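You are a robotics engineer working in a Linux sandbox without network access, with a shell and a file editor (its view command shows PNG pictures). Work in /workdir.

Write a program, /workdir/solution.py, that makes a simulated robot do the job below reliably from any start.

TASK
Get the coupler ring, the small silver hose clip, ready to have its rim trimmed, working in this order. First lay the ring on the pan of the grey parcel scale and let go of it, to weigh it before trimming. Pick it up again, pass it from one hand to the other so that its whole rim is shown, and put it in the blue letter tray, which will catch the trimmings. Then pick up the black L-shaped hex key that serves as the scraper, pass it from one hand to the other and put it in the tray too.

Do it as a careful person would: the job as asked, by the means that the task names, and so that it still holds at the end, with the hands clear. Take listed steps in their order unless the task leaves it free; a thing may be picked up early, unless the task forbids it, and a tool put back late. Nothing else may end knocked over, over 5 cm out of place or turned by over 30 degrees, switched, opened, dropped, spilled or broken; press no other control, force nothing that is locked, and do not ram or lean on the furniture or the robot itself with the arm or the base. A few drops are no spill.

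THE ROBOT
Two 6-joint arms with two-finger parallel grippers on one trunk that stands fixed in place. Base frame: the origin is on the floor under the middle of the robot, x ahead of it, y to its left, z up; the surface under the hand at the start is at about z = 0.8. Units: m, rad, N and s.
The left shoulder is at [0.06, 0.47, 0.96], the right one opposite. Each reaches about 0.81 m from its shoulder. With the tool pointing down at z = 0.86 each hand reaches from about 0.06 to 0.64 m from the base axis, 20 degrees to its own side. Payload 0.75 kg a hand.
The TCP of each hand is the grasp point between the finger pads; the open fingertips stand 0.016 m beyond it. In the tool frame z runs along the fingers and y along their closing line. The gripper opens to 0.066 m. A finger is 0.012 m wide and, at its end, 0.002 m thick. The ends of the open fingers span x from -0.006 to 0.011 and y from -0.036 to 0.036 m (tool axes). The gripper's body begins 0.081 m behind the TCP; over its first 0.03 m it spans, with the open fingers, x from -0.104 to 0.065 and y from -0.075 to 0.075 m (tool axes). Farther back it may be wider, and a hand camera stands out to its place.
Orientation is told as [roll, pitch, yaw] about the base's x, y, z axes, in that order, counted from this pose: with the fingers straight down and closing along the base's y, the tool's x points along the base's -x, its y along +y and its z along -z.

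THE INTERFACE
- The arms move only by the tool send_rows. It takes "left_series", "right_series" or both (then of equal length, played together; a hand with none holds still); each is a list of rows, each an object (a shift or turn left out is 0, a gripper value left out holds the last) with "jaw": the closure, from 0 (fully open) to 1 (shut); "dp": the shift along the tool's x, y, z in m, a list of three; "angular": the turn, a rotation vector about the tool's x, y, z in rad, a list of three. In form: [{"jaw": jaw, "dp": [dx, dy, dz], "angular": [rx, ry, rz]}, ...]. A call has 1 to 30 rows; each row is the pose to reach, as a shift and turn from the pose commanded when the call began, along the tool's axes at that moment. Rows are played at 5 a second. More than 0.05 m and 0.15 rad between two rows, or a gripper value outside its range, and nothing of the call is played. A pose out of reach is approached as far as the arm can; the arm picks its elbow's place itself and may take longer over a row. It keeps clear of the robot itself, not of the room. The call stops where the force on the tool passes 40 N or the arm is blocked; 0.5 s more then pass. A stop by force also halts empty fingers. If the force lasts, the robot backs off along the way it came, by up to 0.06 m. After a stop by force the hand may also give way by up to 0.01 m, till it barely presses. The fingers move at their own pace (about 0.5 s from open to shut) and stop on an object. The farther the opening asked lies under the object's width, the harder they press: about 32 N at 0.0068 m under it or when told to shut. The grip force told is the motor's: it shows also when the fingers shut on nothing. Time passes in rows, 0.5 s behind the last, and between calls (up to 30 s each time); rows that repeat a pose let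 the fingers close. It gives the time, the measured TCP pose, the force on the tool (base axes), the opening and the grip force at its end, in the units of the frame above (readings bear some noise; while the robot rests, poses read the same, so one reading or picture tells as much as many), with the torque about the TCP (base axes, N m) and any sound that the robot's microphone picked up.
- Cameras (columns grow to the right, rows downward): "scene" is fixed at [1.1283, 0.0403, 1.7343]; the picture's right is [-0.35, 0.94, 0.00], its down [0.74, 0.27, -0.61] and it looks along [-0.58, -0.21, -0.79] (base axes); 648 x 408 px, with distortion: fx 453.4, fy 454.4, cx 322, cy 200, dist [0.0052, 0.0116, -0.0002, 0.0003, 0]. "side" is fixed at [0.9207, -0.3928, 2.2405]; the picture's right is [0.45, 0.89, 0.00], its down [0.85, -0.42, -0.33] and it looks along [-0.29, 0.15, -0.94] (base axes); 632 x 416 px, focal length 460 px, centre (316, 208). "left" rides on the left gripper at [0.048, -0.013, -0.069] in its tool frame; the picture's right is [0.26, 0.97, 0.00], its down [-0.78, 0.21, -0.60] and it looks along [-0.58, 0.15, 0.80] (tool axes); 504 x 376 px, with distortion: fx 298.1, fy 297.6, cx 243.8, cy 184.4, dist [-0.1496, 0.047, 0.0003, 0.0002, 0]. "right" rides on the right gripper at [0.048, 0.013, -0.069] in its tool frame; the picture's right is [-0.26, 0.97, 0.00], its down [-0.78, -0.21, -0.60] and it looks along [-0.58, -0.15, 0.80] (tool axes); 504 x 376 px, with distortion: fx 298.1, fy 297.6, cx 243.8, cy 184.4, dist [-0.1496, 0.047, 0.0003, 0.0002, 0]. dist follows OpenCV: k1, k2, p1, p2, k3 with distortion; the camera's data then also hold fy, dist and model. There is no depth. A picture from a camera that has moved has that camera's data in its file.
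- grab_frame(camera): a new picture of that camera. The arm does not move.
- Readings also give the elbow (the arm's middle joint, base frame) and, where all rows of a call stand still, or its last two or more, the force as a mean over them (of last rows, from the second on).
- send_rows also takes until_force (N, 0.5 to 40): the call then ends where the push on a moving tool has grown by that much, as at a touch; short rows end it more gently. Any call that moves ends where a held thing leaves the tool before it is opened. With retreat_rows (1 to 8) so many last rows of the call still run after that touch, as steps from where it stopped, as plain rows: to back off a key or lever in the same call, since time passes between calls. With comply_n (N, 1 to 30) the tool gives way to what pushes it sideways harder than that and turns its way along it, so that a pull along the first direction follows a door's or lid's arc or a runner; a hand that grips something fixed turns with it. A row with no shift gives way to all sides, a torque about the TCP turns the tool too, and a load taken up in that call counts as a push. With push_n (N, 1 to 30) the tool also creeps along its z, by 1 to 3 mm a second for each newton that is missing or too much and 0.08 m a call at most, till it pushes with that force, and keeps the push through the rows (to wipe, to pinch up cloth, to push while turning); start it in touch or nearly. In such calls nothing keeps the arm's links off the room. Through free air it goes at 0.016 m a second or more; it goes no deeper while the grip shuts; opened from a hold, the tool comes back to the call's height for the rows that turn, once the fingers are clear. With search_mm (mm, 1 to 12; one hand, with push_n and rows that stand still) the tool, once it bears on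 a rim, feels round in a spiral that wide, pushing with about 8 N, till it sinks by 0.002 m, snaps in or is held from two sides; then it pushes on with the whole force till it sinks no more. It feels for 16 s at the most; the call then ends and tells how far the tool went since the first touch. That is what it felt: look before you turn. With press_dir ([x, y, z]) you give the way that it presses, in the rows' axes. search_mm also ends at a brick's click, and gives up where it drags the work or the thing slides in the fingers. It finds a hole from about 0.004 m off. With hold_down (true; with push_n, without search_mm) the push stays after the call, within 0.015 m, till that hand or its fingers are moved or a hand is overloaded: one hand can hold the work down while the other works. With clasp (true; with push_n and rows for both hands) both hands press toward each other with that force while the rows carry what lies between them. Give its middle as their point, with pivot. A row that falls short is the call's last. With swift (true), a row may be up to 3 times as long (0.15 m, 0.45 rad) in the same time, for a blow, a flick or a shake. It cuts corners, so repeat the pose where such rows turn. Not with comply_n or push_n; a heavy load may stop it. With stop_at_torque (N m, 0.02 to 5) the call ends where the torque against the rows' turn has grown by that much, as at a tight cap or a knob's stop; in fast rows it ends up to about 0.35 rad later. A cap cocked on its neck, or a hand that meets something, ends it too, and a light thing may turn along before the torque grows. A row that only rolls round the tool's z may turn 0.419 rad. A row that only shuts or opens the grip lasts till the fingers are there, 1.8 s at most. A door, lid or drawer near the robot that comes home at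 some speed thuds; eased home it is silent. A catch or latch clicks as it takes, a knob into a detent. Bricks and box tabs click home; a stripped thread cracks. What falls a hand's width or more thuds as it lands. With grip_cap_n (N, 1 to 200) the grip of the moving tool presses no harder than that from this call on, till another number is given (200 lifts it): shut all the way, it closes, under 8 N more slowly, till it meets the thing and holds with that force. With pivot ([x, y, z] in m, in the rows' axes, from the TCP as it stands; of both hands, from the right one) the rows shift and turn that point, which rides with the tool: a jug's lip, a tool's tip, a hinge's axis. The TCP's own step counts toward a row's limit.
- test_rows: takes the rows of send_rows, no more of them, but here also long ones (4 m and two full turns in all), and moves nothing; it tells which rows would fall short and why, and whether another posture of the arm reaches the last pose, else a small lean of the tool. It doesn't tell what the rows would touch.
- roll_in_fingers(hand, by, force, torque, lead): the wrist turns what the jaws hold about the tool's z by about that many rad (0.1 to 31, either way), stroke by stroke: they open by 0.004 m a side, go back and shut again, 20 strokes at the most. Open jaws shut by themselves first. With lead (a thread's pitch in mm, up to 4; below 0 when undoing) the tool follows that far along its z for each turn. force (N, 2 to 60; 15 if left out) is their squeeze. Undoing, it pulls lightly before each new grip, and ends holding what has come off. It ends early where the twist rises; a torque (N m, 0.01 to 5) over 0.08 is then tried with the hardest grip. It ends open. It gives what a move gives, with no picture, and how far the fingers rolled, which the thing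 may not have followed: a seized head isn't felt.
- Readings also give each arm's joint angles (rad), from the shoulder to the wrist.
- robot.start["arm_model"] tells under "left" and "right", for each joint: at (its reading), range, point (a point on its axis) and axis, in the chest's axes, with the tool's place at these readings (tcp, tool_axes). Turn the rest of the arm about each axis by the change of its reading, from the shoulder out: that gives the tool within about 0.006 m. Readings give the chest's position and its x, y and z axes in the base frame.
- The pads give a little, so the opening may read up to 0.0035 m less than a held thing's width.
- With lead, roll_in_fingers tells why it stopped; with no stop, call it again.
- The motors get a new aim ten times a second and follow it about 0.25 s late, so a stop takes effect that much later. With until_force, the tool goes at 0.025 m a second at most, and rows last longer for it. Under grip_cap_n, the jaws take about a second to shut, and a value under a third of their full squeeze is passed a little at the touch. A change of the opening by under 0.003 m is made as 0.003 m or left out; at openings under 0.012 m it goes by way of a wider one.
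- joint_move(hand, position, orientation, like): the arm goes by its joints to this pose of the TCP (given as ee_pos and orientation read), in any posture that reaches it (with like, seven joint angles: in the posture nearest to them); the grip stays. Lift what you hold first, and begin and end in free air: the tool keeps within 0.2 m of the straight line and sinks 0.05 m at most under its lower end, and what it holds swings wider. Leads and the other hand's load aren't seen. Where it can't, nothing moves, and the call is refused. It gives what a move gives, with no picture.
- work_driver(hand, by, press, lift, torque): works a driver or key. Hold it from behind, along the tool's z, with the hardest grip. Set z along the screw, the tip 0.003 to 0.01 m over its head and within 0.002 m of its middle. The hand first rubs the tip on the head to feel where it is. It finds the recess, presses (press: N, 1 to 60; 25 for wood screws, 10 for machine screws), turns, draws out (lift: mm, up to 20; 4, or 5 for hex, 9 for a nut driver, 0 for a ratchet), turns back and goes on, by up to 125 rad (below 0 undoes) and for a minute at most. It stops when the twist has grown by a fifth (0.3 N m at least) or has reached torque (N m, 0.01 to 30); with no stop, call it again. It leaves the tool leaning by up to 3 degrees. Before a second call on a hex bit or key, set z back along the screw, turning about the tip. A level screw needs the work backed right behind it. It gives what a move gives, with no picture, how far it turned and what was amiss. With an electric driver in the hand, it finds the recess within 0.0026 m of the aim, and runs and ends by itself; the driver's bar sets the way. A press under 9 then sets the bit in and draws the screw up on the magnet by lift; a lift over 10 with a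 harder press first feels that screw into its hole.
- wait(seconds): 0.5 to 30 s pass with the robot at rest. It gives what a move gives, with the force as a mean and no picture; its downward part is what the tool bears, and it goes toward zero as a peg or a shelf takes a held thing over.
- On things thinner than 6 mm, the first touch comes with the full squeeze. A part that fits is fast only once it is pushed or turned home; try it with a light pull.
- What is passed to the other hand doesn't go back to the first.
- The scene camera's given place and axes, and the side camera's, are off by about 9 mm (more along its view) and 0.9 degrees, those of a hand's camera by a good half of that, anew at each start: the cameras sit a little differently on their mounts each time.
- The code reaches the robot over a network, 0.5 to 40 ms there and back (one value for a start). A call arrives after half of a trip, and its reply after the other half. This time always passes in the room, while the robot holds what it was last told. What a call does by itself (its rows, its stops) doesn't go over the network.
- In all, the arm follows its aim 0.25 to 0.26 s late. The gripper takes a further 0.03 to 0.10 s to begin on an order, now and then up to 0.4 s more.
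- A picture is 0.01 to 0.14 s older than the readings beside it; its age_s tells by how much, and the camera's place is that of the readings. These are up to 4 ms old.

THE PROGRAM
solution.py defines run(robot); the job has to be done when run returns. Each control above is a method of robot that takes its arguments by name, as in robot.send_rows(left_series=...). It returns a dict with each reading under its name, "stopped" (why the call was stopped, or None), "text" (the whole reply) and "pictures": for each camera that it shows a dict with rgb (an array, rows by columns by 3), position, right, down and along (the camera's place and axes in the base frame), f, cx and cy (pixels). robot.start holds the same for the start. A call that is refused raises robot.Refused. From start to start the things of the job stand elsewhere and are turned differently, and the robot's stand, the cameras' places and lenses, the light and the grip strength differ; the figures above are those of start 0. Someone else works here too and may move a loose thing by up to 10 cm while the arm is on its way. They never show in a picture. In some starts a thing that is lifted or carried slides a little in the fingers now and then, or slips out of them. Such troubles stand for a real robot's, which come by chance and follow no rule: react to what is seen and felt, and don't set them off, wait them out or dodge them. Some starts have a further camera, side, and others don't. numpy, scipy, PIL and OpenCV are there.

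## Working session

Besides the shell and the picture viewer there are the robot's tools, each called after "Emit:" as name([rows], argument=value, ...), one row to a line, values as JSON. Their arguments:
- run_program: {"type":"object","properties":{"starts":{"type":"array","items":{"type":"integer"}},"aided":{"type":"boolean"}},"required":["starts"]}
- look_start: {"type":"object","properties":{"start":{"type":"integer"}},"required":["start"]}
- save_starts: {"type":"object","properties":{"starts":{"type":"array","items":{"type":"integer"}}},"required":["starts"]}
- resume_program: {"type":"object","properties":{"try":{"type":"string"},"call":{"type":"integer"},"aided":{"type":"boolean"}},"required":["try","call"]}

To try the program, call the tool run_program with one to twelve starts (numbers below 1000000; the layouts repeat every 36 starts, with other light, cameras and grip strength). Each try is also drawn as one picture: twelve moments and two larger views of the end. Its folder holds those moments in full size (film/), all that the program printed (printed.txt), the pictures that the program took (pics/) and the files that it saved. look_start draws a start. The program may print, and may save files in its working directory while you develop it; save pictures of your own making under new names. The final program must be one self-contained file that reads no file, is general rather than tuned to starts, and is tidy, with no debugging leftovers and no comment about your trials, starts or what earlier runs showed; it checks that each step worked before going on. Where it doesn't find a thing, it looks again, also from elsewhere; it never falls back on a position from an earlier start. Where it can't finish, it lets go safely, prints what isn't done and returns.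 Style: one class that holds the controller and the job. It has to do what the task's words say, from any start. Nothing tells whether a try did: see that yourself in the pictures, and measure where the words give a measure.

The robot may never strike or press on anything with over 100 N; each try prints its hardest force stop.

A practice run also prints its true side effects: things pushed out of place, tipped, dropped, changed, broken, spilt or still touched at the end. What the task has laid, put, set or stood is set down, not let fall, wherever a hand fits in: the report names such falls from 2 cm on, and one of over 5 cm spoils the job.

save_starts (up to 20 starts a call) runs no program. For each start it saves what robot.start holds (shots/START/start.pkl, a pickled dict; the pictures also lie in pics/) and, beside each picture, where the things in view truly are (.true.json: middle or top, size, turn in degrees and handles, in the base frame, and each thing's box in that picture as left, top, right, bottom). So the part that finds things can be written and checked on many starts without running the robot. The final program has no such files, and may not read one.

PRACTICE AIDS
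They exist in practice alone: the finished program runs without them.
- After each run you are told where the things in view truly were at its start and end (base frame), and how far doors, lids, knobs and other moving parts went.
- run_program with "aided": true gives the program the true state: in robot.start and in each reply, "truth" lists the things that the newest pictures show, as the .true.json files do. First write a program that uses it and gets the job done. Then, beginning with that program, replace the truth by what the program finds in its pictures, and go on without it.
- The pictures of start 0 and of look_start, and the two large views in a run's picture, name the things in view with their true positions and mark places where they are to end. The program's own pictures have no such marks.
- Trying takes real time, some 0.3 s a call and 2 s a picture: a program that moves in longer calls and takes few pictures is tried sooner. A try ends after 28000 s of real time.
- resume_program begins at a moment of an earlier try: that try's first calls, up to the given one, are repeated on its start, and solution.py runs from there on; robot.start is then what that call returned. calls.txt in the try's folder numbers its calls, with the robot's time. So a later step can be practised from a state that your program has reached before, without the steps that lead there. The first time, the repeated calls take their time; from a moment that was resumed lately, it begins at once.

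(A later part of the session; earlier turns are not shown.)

```bash
cd /workdir && sed -n 420,810p src/e_job.py
```

```text
        for hand, tool in [(giver, offered)] + [(receiver, stance) for stance in stances]:
            points = to_base(shifted(tool, shifts), BODY_POINTS)
            gaps = [np.maximum(beside, points[..., 2] - top).min(1) for beside, top in self.obstacles(points, thing)]
            costs += strain(hand, shifted(tool, shifts)) + excess(0.06 - np.min(gaps, 0), 0.015)
        for stance in stances:
            eye = (stance @ self.camera_on_tool[receiver])[:3, 3]
            rays = to_base(pose, thing.body) - eye
            eyes = eye + shifts[:, None]
            behind = eyes + rays * (TABLE_Z - eyes[..., 2:]) / np.minimum(rays[:, 2:], -0.02)
            costs += 4 * (thing is self.key) * (beyond(self.scale.pose, SCALE_SIZE[:2] / 2, behind) < 0.03).mean(1)
        return shifts[costs.argmin()]

    # ---- looking

    def look(self, camera):
        picture = self.robot.grab_frame(camera=camera)["pictures"][camera]
        if camera not in HANDS:
            return make_view(picture)
        self.tool[camera] = make_view(picture).pose @ np.linalg.inv(self.camera_on_tool[camera])
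        view = make_view(picture, self.mount[camera])
        mask_fingers(view, self.tool[camera], self.opening[camera])
        return view

    def calibrate(self, hand):
        """Finds how the hand's camera sits on its mount from where it shows the fingers."""
        self.set_opening(hand, FULL_OPENING)
        for _ in range(3):
            picture = self.robot.grab_frame(camera=hand)["pictures"][hand]
            tool = make_view(picture).pose @ np.linalg.inv(self.camera_on_tool[hand])
            fit = camera_mount(picture, tool, self.opening[hand])
            if fit.support > 0.7:
                self.mount[hand] = fit.mount
                return
            self.drive(hand, shifted(self.tool[hand], [0.03, SIDE[hand] * 0.04, 0.0]))
        raise RuntimeError(f"the {hand} camera doesn't show the fingers clearly")

    def first_sight(self, box, scene, centre, half):
        """Finds the scale or the tray in the scene camera's picture, if need be with the arms drawn aside."""
        for _ in range(2):
            fit = find_box(scene, box, centre, half)
            fit = find_box(scene, box, fit.pose[:2, 3], (0.1, 0.1))
            if fit.support > 0.45:
                box.pose = box.in_scene = self.standing(box, scene, fit.pose)
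                return
            for hand in HANDS:
                self.drive(hand, self.parking_pose(hand))
            scene = self.look("scene")
        raise RuntimeError(f"the {box.name} isn't to be seen")

    def standing(self, box, view, pose):
        pose = display_behind(view, pose) if box is self.scale else pose
        return pose_of([*pose[:2, 3], TABLE_Z], turn(z=yaw_of(pose[:3, 0])))

    def track(self, box):
        """Follows the scale or the tray with the scene camera, in case it has been moved."""
        scene, spread = self.look("scene"), [0.002] * 3 + [0.01] * 3
        stayed = fit_outline(scene, box.outline, box.in_scene, spread, (3, 2), box.edges, box.image(scene))
        if stayed.support < 0.6:
            fit = find_box(scene, box, box.in_scene[:2, 3], (0.14, 0.14))
            if fit.support > max(stayed.support + 0.15, 0.5):
                now = self.standing(box, scene, fit.pose)
                box.pose, box.in_scene = shifted(now, box.pose[:3, 3] - box.in_scene[:3, 3]), now
                box.surveys.clear()

    def measure(self, view, box, point):
        """Places the scale or the tray by a hand camera's view, and tells whether that shows it clearly.

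        The hand isn't turned quite as it reads, so the box keeps its known turn and is put right about a point.
        """
        fit = find_box(view, box, box.pose[:2, 3], (0.085, 0.085), yaw_of(box.pose[:3, 0]) + span(0.12, 0.04), 0.04)
        clear = fit.support * fit.shown ** 0.5 > 0.42 and fit.shown > 0.3
        if clear:
            place = point - box.pose[:3, :3] @ to_local(fit.pose, point)
            box.pose = pose_of([*place[:2], TABLE_Z], box.pose[:3, :3])
        return clear

    def measure_around(self, view, thing):
        """Each hand reads places a little differently, so a box by the thing is placed from the view that shows it."""
        for box in (self.scale, self.tray):
            if beyond(box.pose, box.size[:2] / 2, to_base(thing.pose, thing.body)).min() < 0.06:
                self.measure(view, box, middle_of(thing))

    def survey(self, hand, box):
        """Measures the place of the scale or the tray with the camera of the hand that is to work there."""
        if hand in box.surveys:
            return
        self.make_room(hand)
        self.set_opening(hand, FULL_OPENING)
        heading = yaw_of(box.pose[:3, 3] - SHOULDER[hand])
        for turned in (0.0, 0.5, -0.5):
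            outlook = box.pose[:3, 3] + turn(z=heading + turned) @ [-0.55 * box.size[0], 0, 0.22]
            self.move(hand, pose_of(outlook, tool_rotation(heading + turned)), 0.02)
            view = self.look(hand)
            if self.measure(view, box, self.tool[hand][:3, 3]):
                box.surveys[hand], self.scene_error = box.pose, box.pose[:3, 3] - box.in_scene[:3, 3]
                return
            self.track(box)
        raise RuntimeError(f"the {hand} hand's camera doesn't find the {box.name}")

    def scene_guesses(self, scene, thing):
        """Where the scene camera makes out the thing, the likeliest place first."""
        plane = pose_of([0.5, 0.0, TABLE_Z + thing.height / 2])
        poses = [shifted(pose, self.scene_error) for pose, _ in thing.finders[0](scene, plane, (0.38, 0.62), 12)]
        return [pose for pose in poses if to_base(pose, thing.middle)[0] > PLATE_EDGE] or poses

    def search_spots(self, thing):
        """Where to look for a thing, and from where: at its last place, where the scene camera sees it, all over."""
        last = middle_of(thing)
        yield from product([last], SLANTS)
        for hand in HANDS:
            self.park(hand)
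        for box in (self.scale, self.tray):
            self.track(box)
        slant = SLANTS[thing.searches % len(SLANTS)]
        for pose in self.scene_guesses(self.look("scene"), thing)[:3]:
            yield to_base(pose, thing.middle), slant
        spots = grid([0.25, 0.4, 0.55, 0.7], span(0.4, 0.2), [TABLE_Z])
        yield from product(spots[level_distance(spots, last).argsort()], [slant])

    def find(self, thing):
        """Finds a thing with a hand's camera and sees that it lies flat."""
        self.measure_around(self.search(thing), thing)
        for _ in range(2):
            if abs(thing.pose[2, 2]) < 0.7:
                self.tip_over(thing)
                self.measure_around(self.search(thing), thing)

    def search(self, thing):
        """Looks till a view shows the thing, and gives that view.

        A faint sight is looked at once more, and is taken only if the whole search shows nothing better.
        """
        visited, doubtful = [], []
        for spot, slant in self.search_spots(thing):
            for _ in range(2):
                visited.append(spot)
                fit = self.sight(self.look_down(spot, slant), thing, spot)
                if fit.quality > thing.sure:
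                    thing.pose, thing.searches = fit.pose, 0
                    return fit.view
                if fit.quality > thing.faint and near(fit.place, [spot]):
                    doubtful.append(fit)
                if fit.quality < thing.faint or near(fit.place, visited):
                    break
                spot = fit.place
        thing.searches += 1
        if not doubtful:
            raise RuntimeError(f"the {thing.name} isn't to be seen")
        fit = max(doubtful, key=lambda fit: fit.quality * 0.6 ** near(fit.place, thing.doubted))
        thing.pose, thing.laid = fit.pose, False
        thing.doubted.append(fit.place)
        return fit.view

    def look_down(self, spot, slant):
        """A view of a spot by the hand whose camera best gets to the slant asked for."""
        spot, options = np.r_[spot[:2], self.surface_at(spot)], []
        in_tray = beyond(self.tray.pose, TRAY_INNER_HALF, spot) < 0
        for hand, (height, cost) in product(HANDS, ((0.24, 0), (0.31, 2))):
            heading, camera = yaw_of(spot - SHOULDER[hand]), self.camera_on_tool[hand][:3, 3]
            angles = grid(heading + span(2.4, 0.3), span(0.75, 0.15))
            rotations = np.array([tool_rotation(*heading_and_tilt) for heading_and_tilt in angles])
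            eyes = spot - rotations @ [-0.37 * height, 0, height]
            poses = pose_of(eyes - rotations @ camera, rotations)
            costs = (cost + strain(hand, poses) + excess(level_distance(unit(eyes - spot), slant), 0.25)
                     + in_tray * excess(beyond(self.tray.pose, TRAY_INNER_HALF, eyes), 0.02)
                     + excess(0.16 - to_base(poses, BODY_POINTS)[..., 0].min(1), 0.02)
                     + angle_between(poses, self.tool[hand]) + 5 * distance(self.tool[hand], pose_of(spot)))
            options.append((costs.min(), hand, poses[costs.argmin()]))
        _, hand, pose = min(options, key=lambda option: option[0])
        self.make_room(hand)
        self.withdraw(hand)
        self.set_opening(hand, FULL_OPENING)
        self.move(hand, pose, 0.03)
        return self.look(hand)

    def sight(self, view, thing, spot):
        """The best fit of a thing that lies about a spot; where it was last laid, a fit counts double."""
        by_scale = beyond(self.scale.pose, SCALE_SIZE[:2] / 2, spot) < 0.03
        floors = [TABLE_Z, TABLE_Z + self.scale.floor] if by_scale else [TABLE_Z]
        planes, fits = [pose_of([*spot[:2], floor + thing.height / 2]) for floor in floors], []
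        for finder in thing.finders:
            flat = finder is thing.finders[0]
            spread = [0.01, 0.01, 0.008] + [0.03 if flat else 0.12] * 2 + [0.1]
            for pose, score in (found for plane in planes for found in finder(view, plane, (0.2, 0.2), 4)):
                fit = fit_outline(view, thing.outline, pose, spread, (4, 2, 2), thing.edges)
                fit.view, fit.place = view, to_base(fit.pose, thing.middle)
                fit.quality = all_round(view, fit) if thing is self.ring else score * fit.support * fit.shown
                fit.quality *= 1 + flat * thing.laid * near(fit.place, [middle_of(thing)])
                fit.quality *= fit.place[0] > PLATE_EDGE - 0.015
                fits.append(fit)
            fit = max(fits, key=lambda fit: fit.quality)
            if fit.quality > thing.sure:
                break
        if thing is self.ring:
            fit.pose = housing_turn(view, fit.pose)
        return fit

    def look_closer(self, hand, thing, standoff):
        """Measures a lying thing anew from a hand that hovers over it."""
        view = self.look(hand)
        lying = self.lying(thing, thing.pose)
        expected = shifted(lying, to_base(thing.pose, thing.pivot) - to_base(lying, thing.pivot))
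        if thing is self.key or standoff > 0.05:
            expected[2, 3] = lying[2, 3]
        guesses = [expected @ turned_about_middle(thing, y=pitch) for pitch in thing.pitches]
        fit = refit(view, thing, guesses, 0.006 + 0.38 * standoff, (0.04, 0.04, 0.1))
        if fit.support < thing.borne_out - 0.07 * (standoff < 0.05) or fit.shown < 0.25:
            raise RuntimeError(f"the {thing.name} is no longer where it was")
        thing.pose = housing_turn(view, fit.pose, 0.02) if thing is self.ring else fit.pose
        if standoff > 0.05:
            self.measure_around(view, thing)

    def swung(self, hand, pose, most):
        """Poses of a held thing that may have swung about the line between the pads, the given one first."""
        pads = np.linalg.inv(self.in_hand[hand]) @ pose_of([PAD_MIDDLE, 0, TIP_Z - 0.005])
        return [pose @ pads @ twist(y=angle) @ np.linalg.inv(pads) for angle in nearest_first(most, 0.2)]

    def look_at_hold(self, hand):
        """Measures how the ring lies in the hand, and tells how far it has turned there.

        The key, black before black fingers, can only be measured by the other hand.
        """
        if self.held[hand] is not self.ring:
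            return 0.0
        ring, before, view = self.ring, self.in_hand[hand], self.look(hand)
        fit = refit(view, ring, self.swung(hand, self.tool[hand] @ before, 1.4), 0.009, (0.06, 0.06, 0.06))
        if fit.support > ring.borne_out + 0.09 and fit.shown > 0.25:
            self.in_hand[hand] = np.linalg.inv(self.tool[hand]) @ fit.pose
        return angle_between(before, self.in_hand[hand])

    def watch(self, receiver, seen, stance, slack, swing, roll, tilts=None):
        """Moves the receiver to a stance, given in the frame of the offered thing, and measures the thing from there.

        The thing may have swung about the pads and rolled about its x axis; the roll is kept apart from its pose.
        """
        giver = OTHER[receiver]
        thing = self.held[giver]
        if np.abs(joints_for(receiver, seen @ stance) - joints_for(receiver, self.tool[receiver])).max() > 2:
            raise RuntimeError(f"the {receiver} arm would have to swing round to get at the {thing.name}")
        self.move(receiver, seen @ stance, 0.3 * slack)
        view = self.look(receiver)
        image = thin_lines(view, to_base(seen, thing.middle)) if thing is self.key else None
        options = list(product(thing.roll + nearest_first(roll, KEY_ROLL), self.swung(giver, seen, swing)))
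        guesses = [pose @ twist(x=angle) for angle, pose in options]
        fit = refit(view, thing, guesses, slack, tilts or thing.tilts, image)
        if fit.support < thing.borne_out:
            raise RuntimeError(f"the {receiver} hand doesn't see the {thing.name} in the other hand")
        thing.roll = options[fit.choice][0]
        return fit.pose @ twist(x=-thing.roll)

    # ---- moving

    def read(self, reply):
        for hand in HANDS:
            rotation = Rotation.from_euler("xyz", reply[f"{hand}_orientation"]).as_matrix() @ FINGERS_DOWN
            self.tool[hand] = pose_of(reply[f"{hand}_ee_pos"], rotation)
            self.opening[hand] = reply[f"{hand}_gripper_width"]
            self.upward_force[hand] = reply[f"{hand}_wrist_force"][2]

    def take_aim(self, hand):
        """Sets the commanded pose to the measured one, so that rows start from a known pose."""
        aim = self.tool[hand]
        angles = Rotation.from_matrix(aim[:3, :3] @ FINGERS_DOWN).as_euler("xyz")
        self.aim[hand] = aim
        self.read(self.robot.joint_move(hand=hand, position=aim[:3, 3].tolist(), orientation=angles.tolist()))

    def play(self, hand, aims, **row_extras):
        """Sends tool aims as rows, and tells whether all were played in full."""
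        for first in range(0, len(aims), 20):
            steps = np.linalg.inv(self.aim[hand]) @ np.array(aims[first:first + 20])
            rows = [dict(dp=step[:3, 3].tolist(), angular=rotation_vector(step[:3, :3]).tolist(), **row_extras)
                    for step in steps]
            reply = self.robot.send_rows(**{f"{hand}_series": rows})
            self.read(reply)
            self.aim[hand] = self.aim[hand] @ steps[-1]
            cut_short = reply["stopped"] or "out of reach" in reply["text"]
            if cut_short:
                self.take_aim(hand)
            for holder in HANDS:
                self.check_hold(holder)
            if cut_short:
                return False
        return True

    def set_opening(self, hand, opening):
        if opening and abs(opening - self.opening[hand]) < 0.002:
            return True
        return self.play(hand, [self.aim[hand]], jaw=float(1 - opening / FULL_OPENING))

    def drive(self, hand, goal):
        """One move to the goal, with each joint's aim leading it by the lag that it showed last."""
        path, lag = self.clear_path(hand, goal), self.lag[hand]
        rising, moving = path[-1] > path[-12], np.ptp(path, axis=0) > 0.002
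        lead = np.where(np.gradient(path, axis=0) > 0, lag[0], lag[1])
        lead[-6:] = np.where(rising, lag[0], lag[1])
        aims = rows_along(self.aim[hand], [pose_for(hand, joints) for joints in
                                           np.minimum(path + np.where(moving, lead, lag.mean(0)), JOINT_TOPS)])
        played = self.play(hand, aims + aims[-1:])
        if played and stretch_of(hand, self.tool[hand]) < 0.595:
            joints = joints_for(hand, self.tool[hand])
            went = joints - path[0]
            one_way = np.ptp(path, axis=0) < np.abs(path[-1] - path[0]) + 0.001
            rose = np.where(one_way & (np.abs(went) > 0.002), went > 0, rising)
            telling = moving & (one_way | (np.abs(path[-1] - path[-12]) > 0.005))
            lag += 0.7 * (joints_for(hand, self.aim[hand]) - joints - lag) * (telling & [rose, ~rose])
            lag[:] = np.clip(lag, JOINT_LAG - LAG_SPREAD, JOINT_LAG + LAG_SPREAD)
        return played

    def move(self, hand, goal, tolerance):
        """Goes to the goal, or as near as the arm reaches, over all that is in the way."""
        goal = pulled_in(hand, goal)
        for _ in range(4):
            tool = self.tool[hand]
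            if distance(tool, goal) < tolerance and angle_between(tool, goal) < 0.015 + 5 * tolerance:
                return
            if not self.drive(hand, goal) and distance(self.tool[hand], goal) > tolerance + 0.01:
                # In an arm that is nearly straight, the joints' friction alone reads as a great force.
                if stretch_of(hand, self.tool[hand]) < 0.57:
                    raise RuntimeError(f"the {hand} arm was stopped on its way")

    def clear_path(self, hand, goal):
        """The joint path to a goal, arched where the hand would pass close over something."""
        path = joint_path(hand, self.tool[hand], goal)
        if distance(self.tool[hand], goal) < 0.08 and angle_between(self.tool[hand], goal) < 0.35:
            return path
        poses = np.array([pose_for(hand, joints) for joints in path])
        load = [to_base(self.in_hand[hand], self.held[hand].body)] if self.held[hand] else []
        points = to_base(poses, np.vstack([BODY_POINTS, finger_points(self.opening[hand])] + load))
        short = TABLE_Z + 0.03 - points[..., 2].min(1)
        for beside, top in self.obstacles(points, None):
            short = np.maximum(short, np.where(beside < 0.03, top + 0.025 - points[..., 2], -1).max(1))
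        arch = np.sin(np.linspace(0, np.pi, len(path)))
        lift = np.clip((short / np.maximum(arch, 0.3))[6:-6].max(), 0, 0.08)
        arched = [pulled_in(hand, shifted(pose, lift * up * UP)) for pose, up in zip(poses, arch)]
        return joints_for(hand, np.array(arched)) if lift else path

    def touch_down(self, hand, goal, start, ease):
        """Lowers the hand from a height over the goal till it no longer follows its aim, and eases off."""
        self.drive(hand, pulled_in(hand, shifted(goal, start * UP)))
        joints = joints_for(hand, self.aim[hand])
        joints[1] = joints_for(hand, self.tool[hand])[1] + min(self.lag[hand][1, 1], 0.01)
        aim, pressed, free_force = pose_for(hand, joints), 0.0, np.inf
        while True:
            tool = self.tool[hand]
            if tool[2, 3] < goal[2, 3] - 0.025:
                raise RuntimeError(f"the {hand} hand found no surface")
            gain = 0.6 if pressed < 0.003 else 0.0
            aside = (pulled_in(hand, shifted(goal, (tool - goal)[2, 3] * UP)) - tool)[:3, 3]
            righting = turn(*gain * rotation_vector(goal[:3, :3] @ tool[:3, :3].T))
            aim = pose_of(aim[:3, 3] + gain * aside - DOWN_STEP * UP, righting @ aim[:3, :3])
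            aim = pulled_in(hand, aim, MAX_STRETCH + 0.002)
            if not self.play(hand, rows_along(self.aim[hand], [aim])):
                aim = self.aim[hand]
            sunk = tool[2, 3] - self.tool[hand][2, 3]
            if sunk > 0.6 * DOWN_STEP and sunk > pressed / 2:
                pressed, free_force = 0.0, self.upward_force[hand]
                continue
            pressed += DOWN_STEP - sunk
            enough = 0.009 if self.tool[hand][2, 3] < goal[2, 3] + 0.008 else 0.02
            firm = min(free_force + 7, 22) if pressed > 0.005 else 25
            if pressed > enough or (pressed > 0.003 and self.upward_force[hand] > firm):
                break
        self.play(hand, [shifted(self.aim[hand], (pressed + ease) * UP)])

    def withdraw(self, hand):
        """Draws the hand away from what it worked at: up from the table, or back from the other hand."""
        tool = self.tool[hand]
        if tool[2, 2] > -0.55:
            self.move(hand, tool @ pose_of([0, 0, -0.07]), 0.02)
        elif tool[2, 3] < LOW_Z:
            self.move(hand, pulled_in(hand, pose_of([*tool[:2, 3], CARRY_Z], tool[:3, :3]), EASY_STRETCH), 0.015)

    def parking_pose(self, hand):
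        return pose_of([0.25, SIDE[hand] * 0.44, 1.03], tool_rotation(-SIDE[hand] * 0.2))

    def park(self, hand):
        if self.tool[hand][2, 3] < LOW_Z:
            self.withdraw(hand)
        self.move(hand, self.parking_pose(hand), 0.04)

    def make_room(self, hand):
        self.park(OTHER[hand])


def run(robot):
    RingAndKeyJob(robot).run()
```

```bash
cd /workdir && cat src/a_geometry.py src/a_kinematics.py
```

```text
"""Weighs the hose clip, then passes it and the hex key from hand to hand into the letter tray.

Poses are 4x4 matrices in the base frame; units are m, rad, N and s. The fixed camera gives rough
places, and each hand's own camera guides its fingers over the last centimetres.
"""
from itertools import product
from types import SimpleNamespace

import cv2
import numpy as np
from scipy.ndimage import gaussian_filter1d, map_coordinates
from scipy.spatial import cKDTree
from scipy.spatial.transform import Rotation

HANDS = ("left", "right")
OTHER = {"left": "right", "right": "left"}
SIDE = {"left": 1, "right": -1}
UP = np.array([0.0, 0.0, 1.0])

# The arms.
SHOULDER = {"left": np.array([0.06, 0.47, 0.96]), "right": np.array([0.06, -0.47, 0.96])}
UPPER_ARM, FOREARM, WRIST_TO_TCP = 0.3059, 0.3, 0.1997
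EASY_STRETCH, MAX_STRETCH = 0.585, 0.6025
FINGERS_DOWN = np.diag([-1.0, 1.0, -1.0])
FULL_OPENING = 0.066
TIP_Z = 0.0166
PAD_X = (-0.00115, 0.00865)
PAD_MIDDLE = 0.0035
PLATE_EDGE, PLATE_Z = 0.178, 0.828
# How far an aim has to lead each joint to move it up (first row) and down against its friction.
JOINT_LAG = np.array([[0.004, 0.033, 0.012, 0.007, 0.005, 0.004], [-0.003, 0.0, -0.005, -0.006, -0.008, -0.004]])
LAG_SPREAD = np.array([0.005, 0.025, 0.01, 0.008, 0.008, 0.01])
JOINT_TOPS = np.array([np.inf, np.inf, -0.1, 3.03, 2.19, 3.03])

# The things.
TABLE_Z = 0.8
RING_RADIUS, RING_WALL, RING_BAND, RING_HEIGHT = 0.0203, 0.0009, 0.009, 0.012
KEY_LONG, KEY_SHORT, KEY_BEND, KEY_THICK = 0.0925, 0.0335, 0.007, 0.005
SCALE_SIZE = np.array([0.22, 0.17, 0.018])
TRAY_SIZE = np.array([0.343, 0.251, 0.065])
TRAY_FLOOR = 0.004
PAN_MIDDLE, PAN_HALF = np.array([0.018, 0.0, 0.0]), np.array([0.07, 0.073])
TARE_BUTTON = np.array([-0.086, -0.055, 0.018])
TRAY_INNER_HALF = np.array([0.165, 0.12])
KEY_GIVER_AT, KEY_RECEIVER_AT = 0.017, 0.052
KEY_ROLL = np.pi / 6

# Kinds of outline in a picture; sharp edges leave out soft shadows.
DARK_INSIDE, ANY_EDGE, SHARP_EDGE = range(3)

# The job.
MEETING_POINT = np.array([0.42, 0.0, 0.97])
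CARRY_X, CARRY_Z, LOW_Z = 0.37, 0.925, 0.91
DOWN_STEP = 0.004
TOO_COSTLY = 30
ATTEMPTS = 12
SEARCHES = 4
# Level parts of the directions from which a spot is looked at.
SLANTS = np.array([[0.0, 0.0], [-0.42, -0.42], [-0.42, 0.42]])


# ---------------------------------------------------------------- geometry

def unit(vector):
    vector = np.asarray(vector, float)
    return vector / (np.linalg.norm(vector, axis=-1, keepdims=True) + 1e-12)


def turn(x=0.0, y=0.0, z=0.0):
    return Rotation.from_rotvec([x, y, z]).as_matrix()


def rotation_vector(rotation):
    return Rotation.from_matrix(rotation).as_rotvec()


def pose_of(position=(0, 0, 0), rotation=np.eye(3)):
    """One pose, or many from many positions or rotations."""
    pose = np.zeros(np.broadcast_shapes(np.shape(position)[:-1], np.shape(rotation)[:-2]) + (4, 4))
    pose[..., :3, :3], pose[..., :3, 3], pose[..., 3, 3] = rotation, position, 1
    return pose


def twist(x=0.0, y=0.0, z=0.0):
    return pose_of(rotation=turn(x, y, z))


def shifted(pose, shift):
    """The pose moved along the base's axes."""
    return pose_of(pose[..., :3, 3] + shift, pose[..., :3, :3])


def to_base(pose, points):
    origin = pose[:3, 3] if pose.ndim == 2 else pose[:, None, :3, 3]
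    return np.asarray(points) @ np.swapaxes(pose[..., :3, :3], -1, -2) + origin


def to_local(pose, points):
    return (np.asarray(points) - pose[:3, 3]) @ pose[:3, :3]


def distance(pose, other):
    return np.linalg.norm(pose[:3, 3] - other[:3, 3])


def level_distance(points, others):
    return np.linalg.norm(points[..., :2] - others[..., :2], axis=-1)


def near(place, others):
    """How many of the other places lie within a few centimetres of this one, seen from above."""
    return sum(level_distance(place, other) < 0.05 for other in others)


def angle_between(poses, other):
    trace = (poses[..., :3, :3] * other[:3, :3]).sum((-1, -2))
    return np.arccos(np.clip((trace - 1) / 2, -1, 1))


def yaw_of(vector):
    return np.arctan2(vector[1], vector[0])


def levelled(pose, pivot):
    """The pose, turned about a point the shortest way that stands its z axis upright."""
    normal = pose[:3, 2] * np.sign(pose[2, 2])
    rotation = turn(*unit(np.cross(normal, UP)) * np.arccos(min(normal[2], 1.0)))
    return pose_of(pivot + rotation @ (pose[:3, 3] - pivot), rotation @ pose[:3, :3])


def beyond(pose, half, points):
    """How far points lie outside an oblong about a pose; below zero inside it."""
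    return (np.abs(to_local(pose, points)[..., :2]) - half).max(-1)


def excess(value, scale):
    """A cost that is zero up to zero and 1 at the scale."""
    return (np.maximum(value, 0) / scale) ** 2


def grid(*axes):
    return np.stack(np.meshgrid(*axes, indexing="ij"), -1).reshape(-1, len(axes))


def full_turn(degrees):
    return np.radians(np.arange(0, 360, degrees))


def span(half, step):
    count = int(round(half / step))
    return np.arange(-count, count + 1) * step


def nearest_first(half, step):
    return np.array(sorted(span(half, step), key=abs))


# ---------------------------------------------------------------- the arms
# Joint angles: waist, upper arm's rise, elbow, forearm roll, wrist bend, hand roll.

def wrist_vector(hand, poses):
    return poses[..., :3, 3] - WRIST_TO_TCP * poses[..., :3, 2] - SHOULDER[hand]


def stretch_of(hand, poses):
    return np.linalg.norm(wrist_vector(hand, poses), axis=-1)


def joints_for(hand, poses):
    """Joint angles, elbow up, for one tool pose or many."""
    def angle_about(axis, start, end):
        return np.arctan2((np.cross(start, end) * axis).sum(-1), (start * end).sum(-1))

    wrist, fingers = wrist_vector(hand, poses), poses[..., :3, 2]
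    waist = np.arctan2(wrist[..., 1], wrist[..., 0])
    rise = np.arcsin(unit(wrist)[..., 2])
    length = np.clip(np.linalg.norm(wrist, axis=-1), 0.05, UPPER_ARM + FOREARM - 1e-6)
    upper = rise + np.arccos((UPPER_ARM ** 2 + length ** 2 - FOREARM ** 2) / (2 * UPPER_ARM * length))
    fore = rise - np.arccos((FOREARM ** 2 + length ** 2 - UPPER_ARM ** 2) / (2 * FOREARM * length))
    forearm = np.stack([np.cos(waist) * np.cos(fore), np.sin(waist) * np.cos(fore), np.sin(fore)], -1)
    hinge = unit(np.cross(forearm, fingers))
    return np.stack([waist, upper, fore - upper, angle_about(forearm, np.cross(UP, wrist), hinge),
                     np.arccos(np.clip((forearm * fingers).sum(-1), -1, 1)),
                     angle_about(fingers, hinge, poses[..., :3, 1])], -1)


def pose_for(hand, joints):
    waist, upper, elbow, forearm_roll, bend, roll = joints
    upper_arm = turn(z=waist) @ turn(y=-upper)
    forearm = upper_arm @ turn(y=-elbow)
    tool = forearm @ turn(x=forearm_roll) @ turn(y=bend + np.pi / 2) @ turn(z=roll)
    wrist = SHOULDER[hand] + UPPER_ARM * upper_arm[:, 0] + FOREARM * forearm[:, 0]
    return pose_of(wrist + WRIST_TO_TCP * tool[:, 2], tool)


def pulled_in(hand, pose, stretch=MAX_STRETCH):
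    """The pose, drawn level towards the shoulder as far as the arm needs to reach it."""
    wrist = wrist_vector(hand, pose)
    level = wrist * [1, 1, 0]
    over = np.linalg.norm(level) - np.sqrt(max(stretch ** 2 - wrist[2] ** 2, 0.0))
    return shifted(pose, -unit(level) * max(over, 0.0))


def tool_rotation(heading, tilt=0.0, lean=0.0):
    """Fingers down with the camera behind them, tilted towards the heading, leant to its left."""
    return turn(z=heading) @ turn(y=-tilt) @ turn(x=lean) @ FINGERS_DOWN


def strain(hand, poses):
    """The cost of tool poses near or past the arm's limits."""
    joints = joints_for(hand, poses)
    stretch = stretch_of(hand, poses)
    return (excess(stretch - EASY_STRETCH, 0.012) + excess(stretch - 0.599, 0.0007) + excess(0.27 - stretch, 0.01)
            + excess(np.abs(joints[..., 3]) - 2.2, 0.1) + excess(np.abs(joints[..., 5]) - 2.6, 0.06)
            + excess(joints[..., 4] - 2.0, 0.03) + excess(0.35 - joints[..., 4], 0.04))


def joint_path(hand, start, goal):
    """Joint angles along the way: straight if the tool turns little, else evenly in the joints."""
    share = np.linspace(0, 1, 61)[:, None]
    if angle_between(start, goal) > 0.35 or distance(start, goal) > 0.2:
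        return joints_for(hand, start) * (1 - share) + joints_for(hand, goal) * share
    turns = Rotation.from_rotvec(share * rotation_vector(goal[:3, :3] @ start[:3, :3].T)).as_matrix()
    return joints_for(hand, pose_of(start[:3, 3] * (1 - share) + goal[:3, 3] * share, turns @ start[:3, :3]))


def rows_along(start, poses):
    """Poses for the rows that follow a dense way from the start, slowing down towards its end."""
    rows = [start]
    for pose in poses:
        left = distance(pose, poses[-1]) + 0.3 * angle_between(pose, poses[-1])
        size = max(distance(pose, rows[-1]) / 0.03, angle_between(pose, rows[-1]) / 0.09)
        if size > np.clip(left / 0.08, 0.4, 1) or pose is poses[-1]:
            step, parts = np.linalg.inv(rows[-1]) @ pose, int(size / 1.6) + 1
            rows += [rows[-1] @ pose_of(step[:3, 3] * share, turn(*rotation_vector(step[:3, :3]) * share))
                     for share in np.arange(1, parts + 1) / parts]
    return rows[1:]


def finger_points(opening):
    """Points on the fingers' surfaces, in the tool frame; the first four are the tips."""
    return np.array([[x, side * (opening / 2 + 0.002 + 0.43 * back), TIP_Z - back]
                     for back in (0, 0.015, 0.03, 0.045) for side in (-1, 1)
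                     for x in (PAD_X[0] - 0.35 * back, PAD_X[1] + 0.2 * back)])


BODY_POINTS = np.vstack([grid([-0.03, 0.03], span(0.075, 0.015), [-0.081]),
                         grid([-0.104, -0.085, -0.065, 0.048, 0.065], [-0.022, 0, 0.022], [-0.081]),
                         grid([-0.104, 0.065], [-0.022, 0.022], [-0.111]),
                         grid([0.04, 0.056], [-0.02, 0, 0.02], [-0.062])])
```

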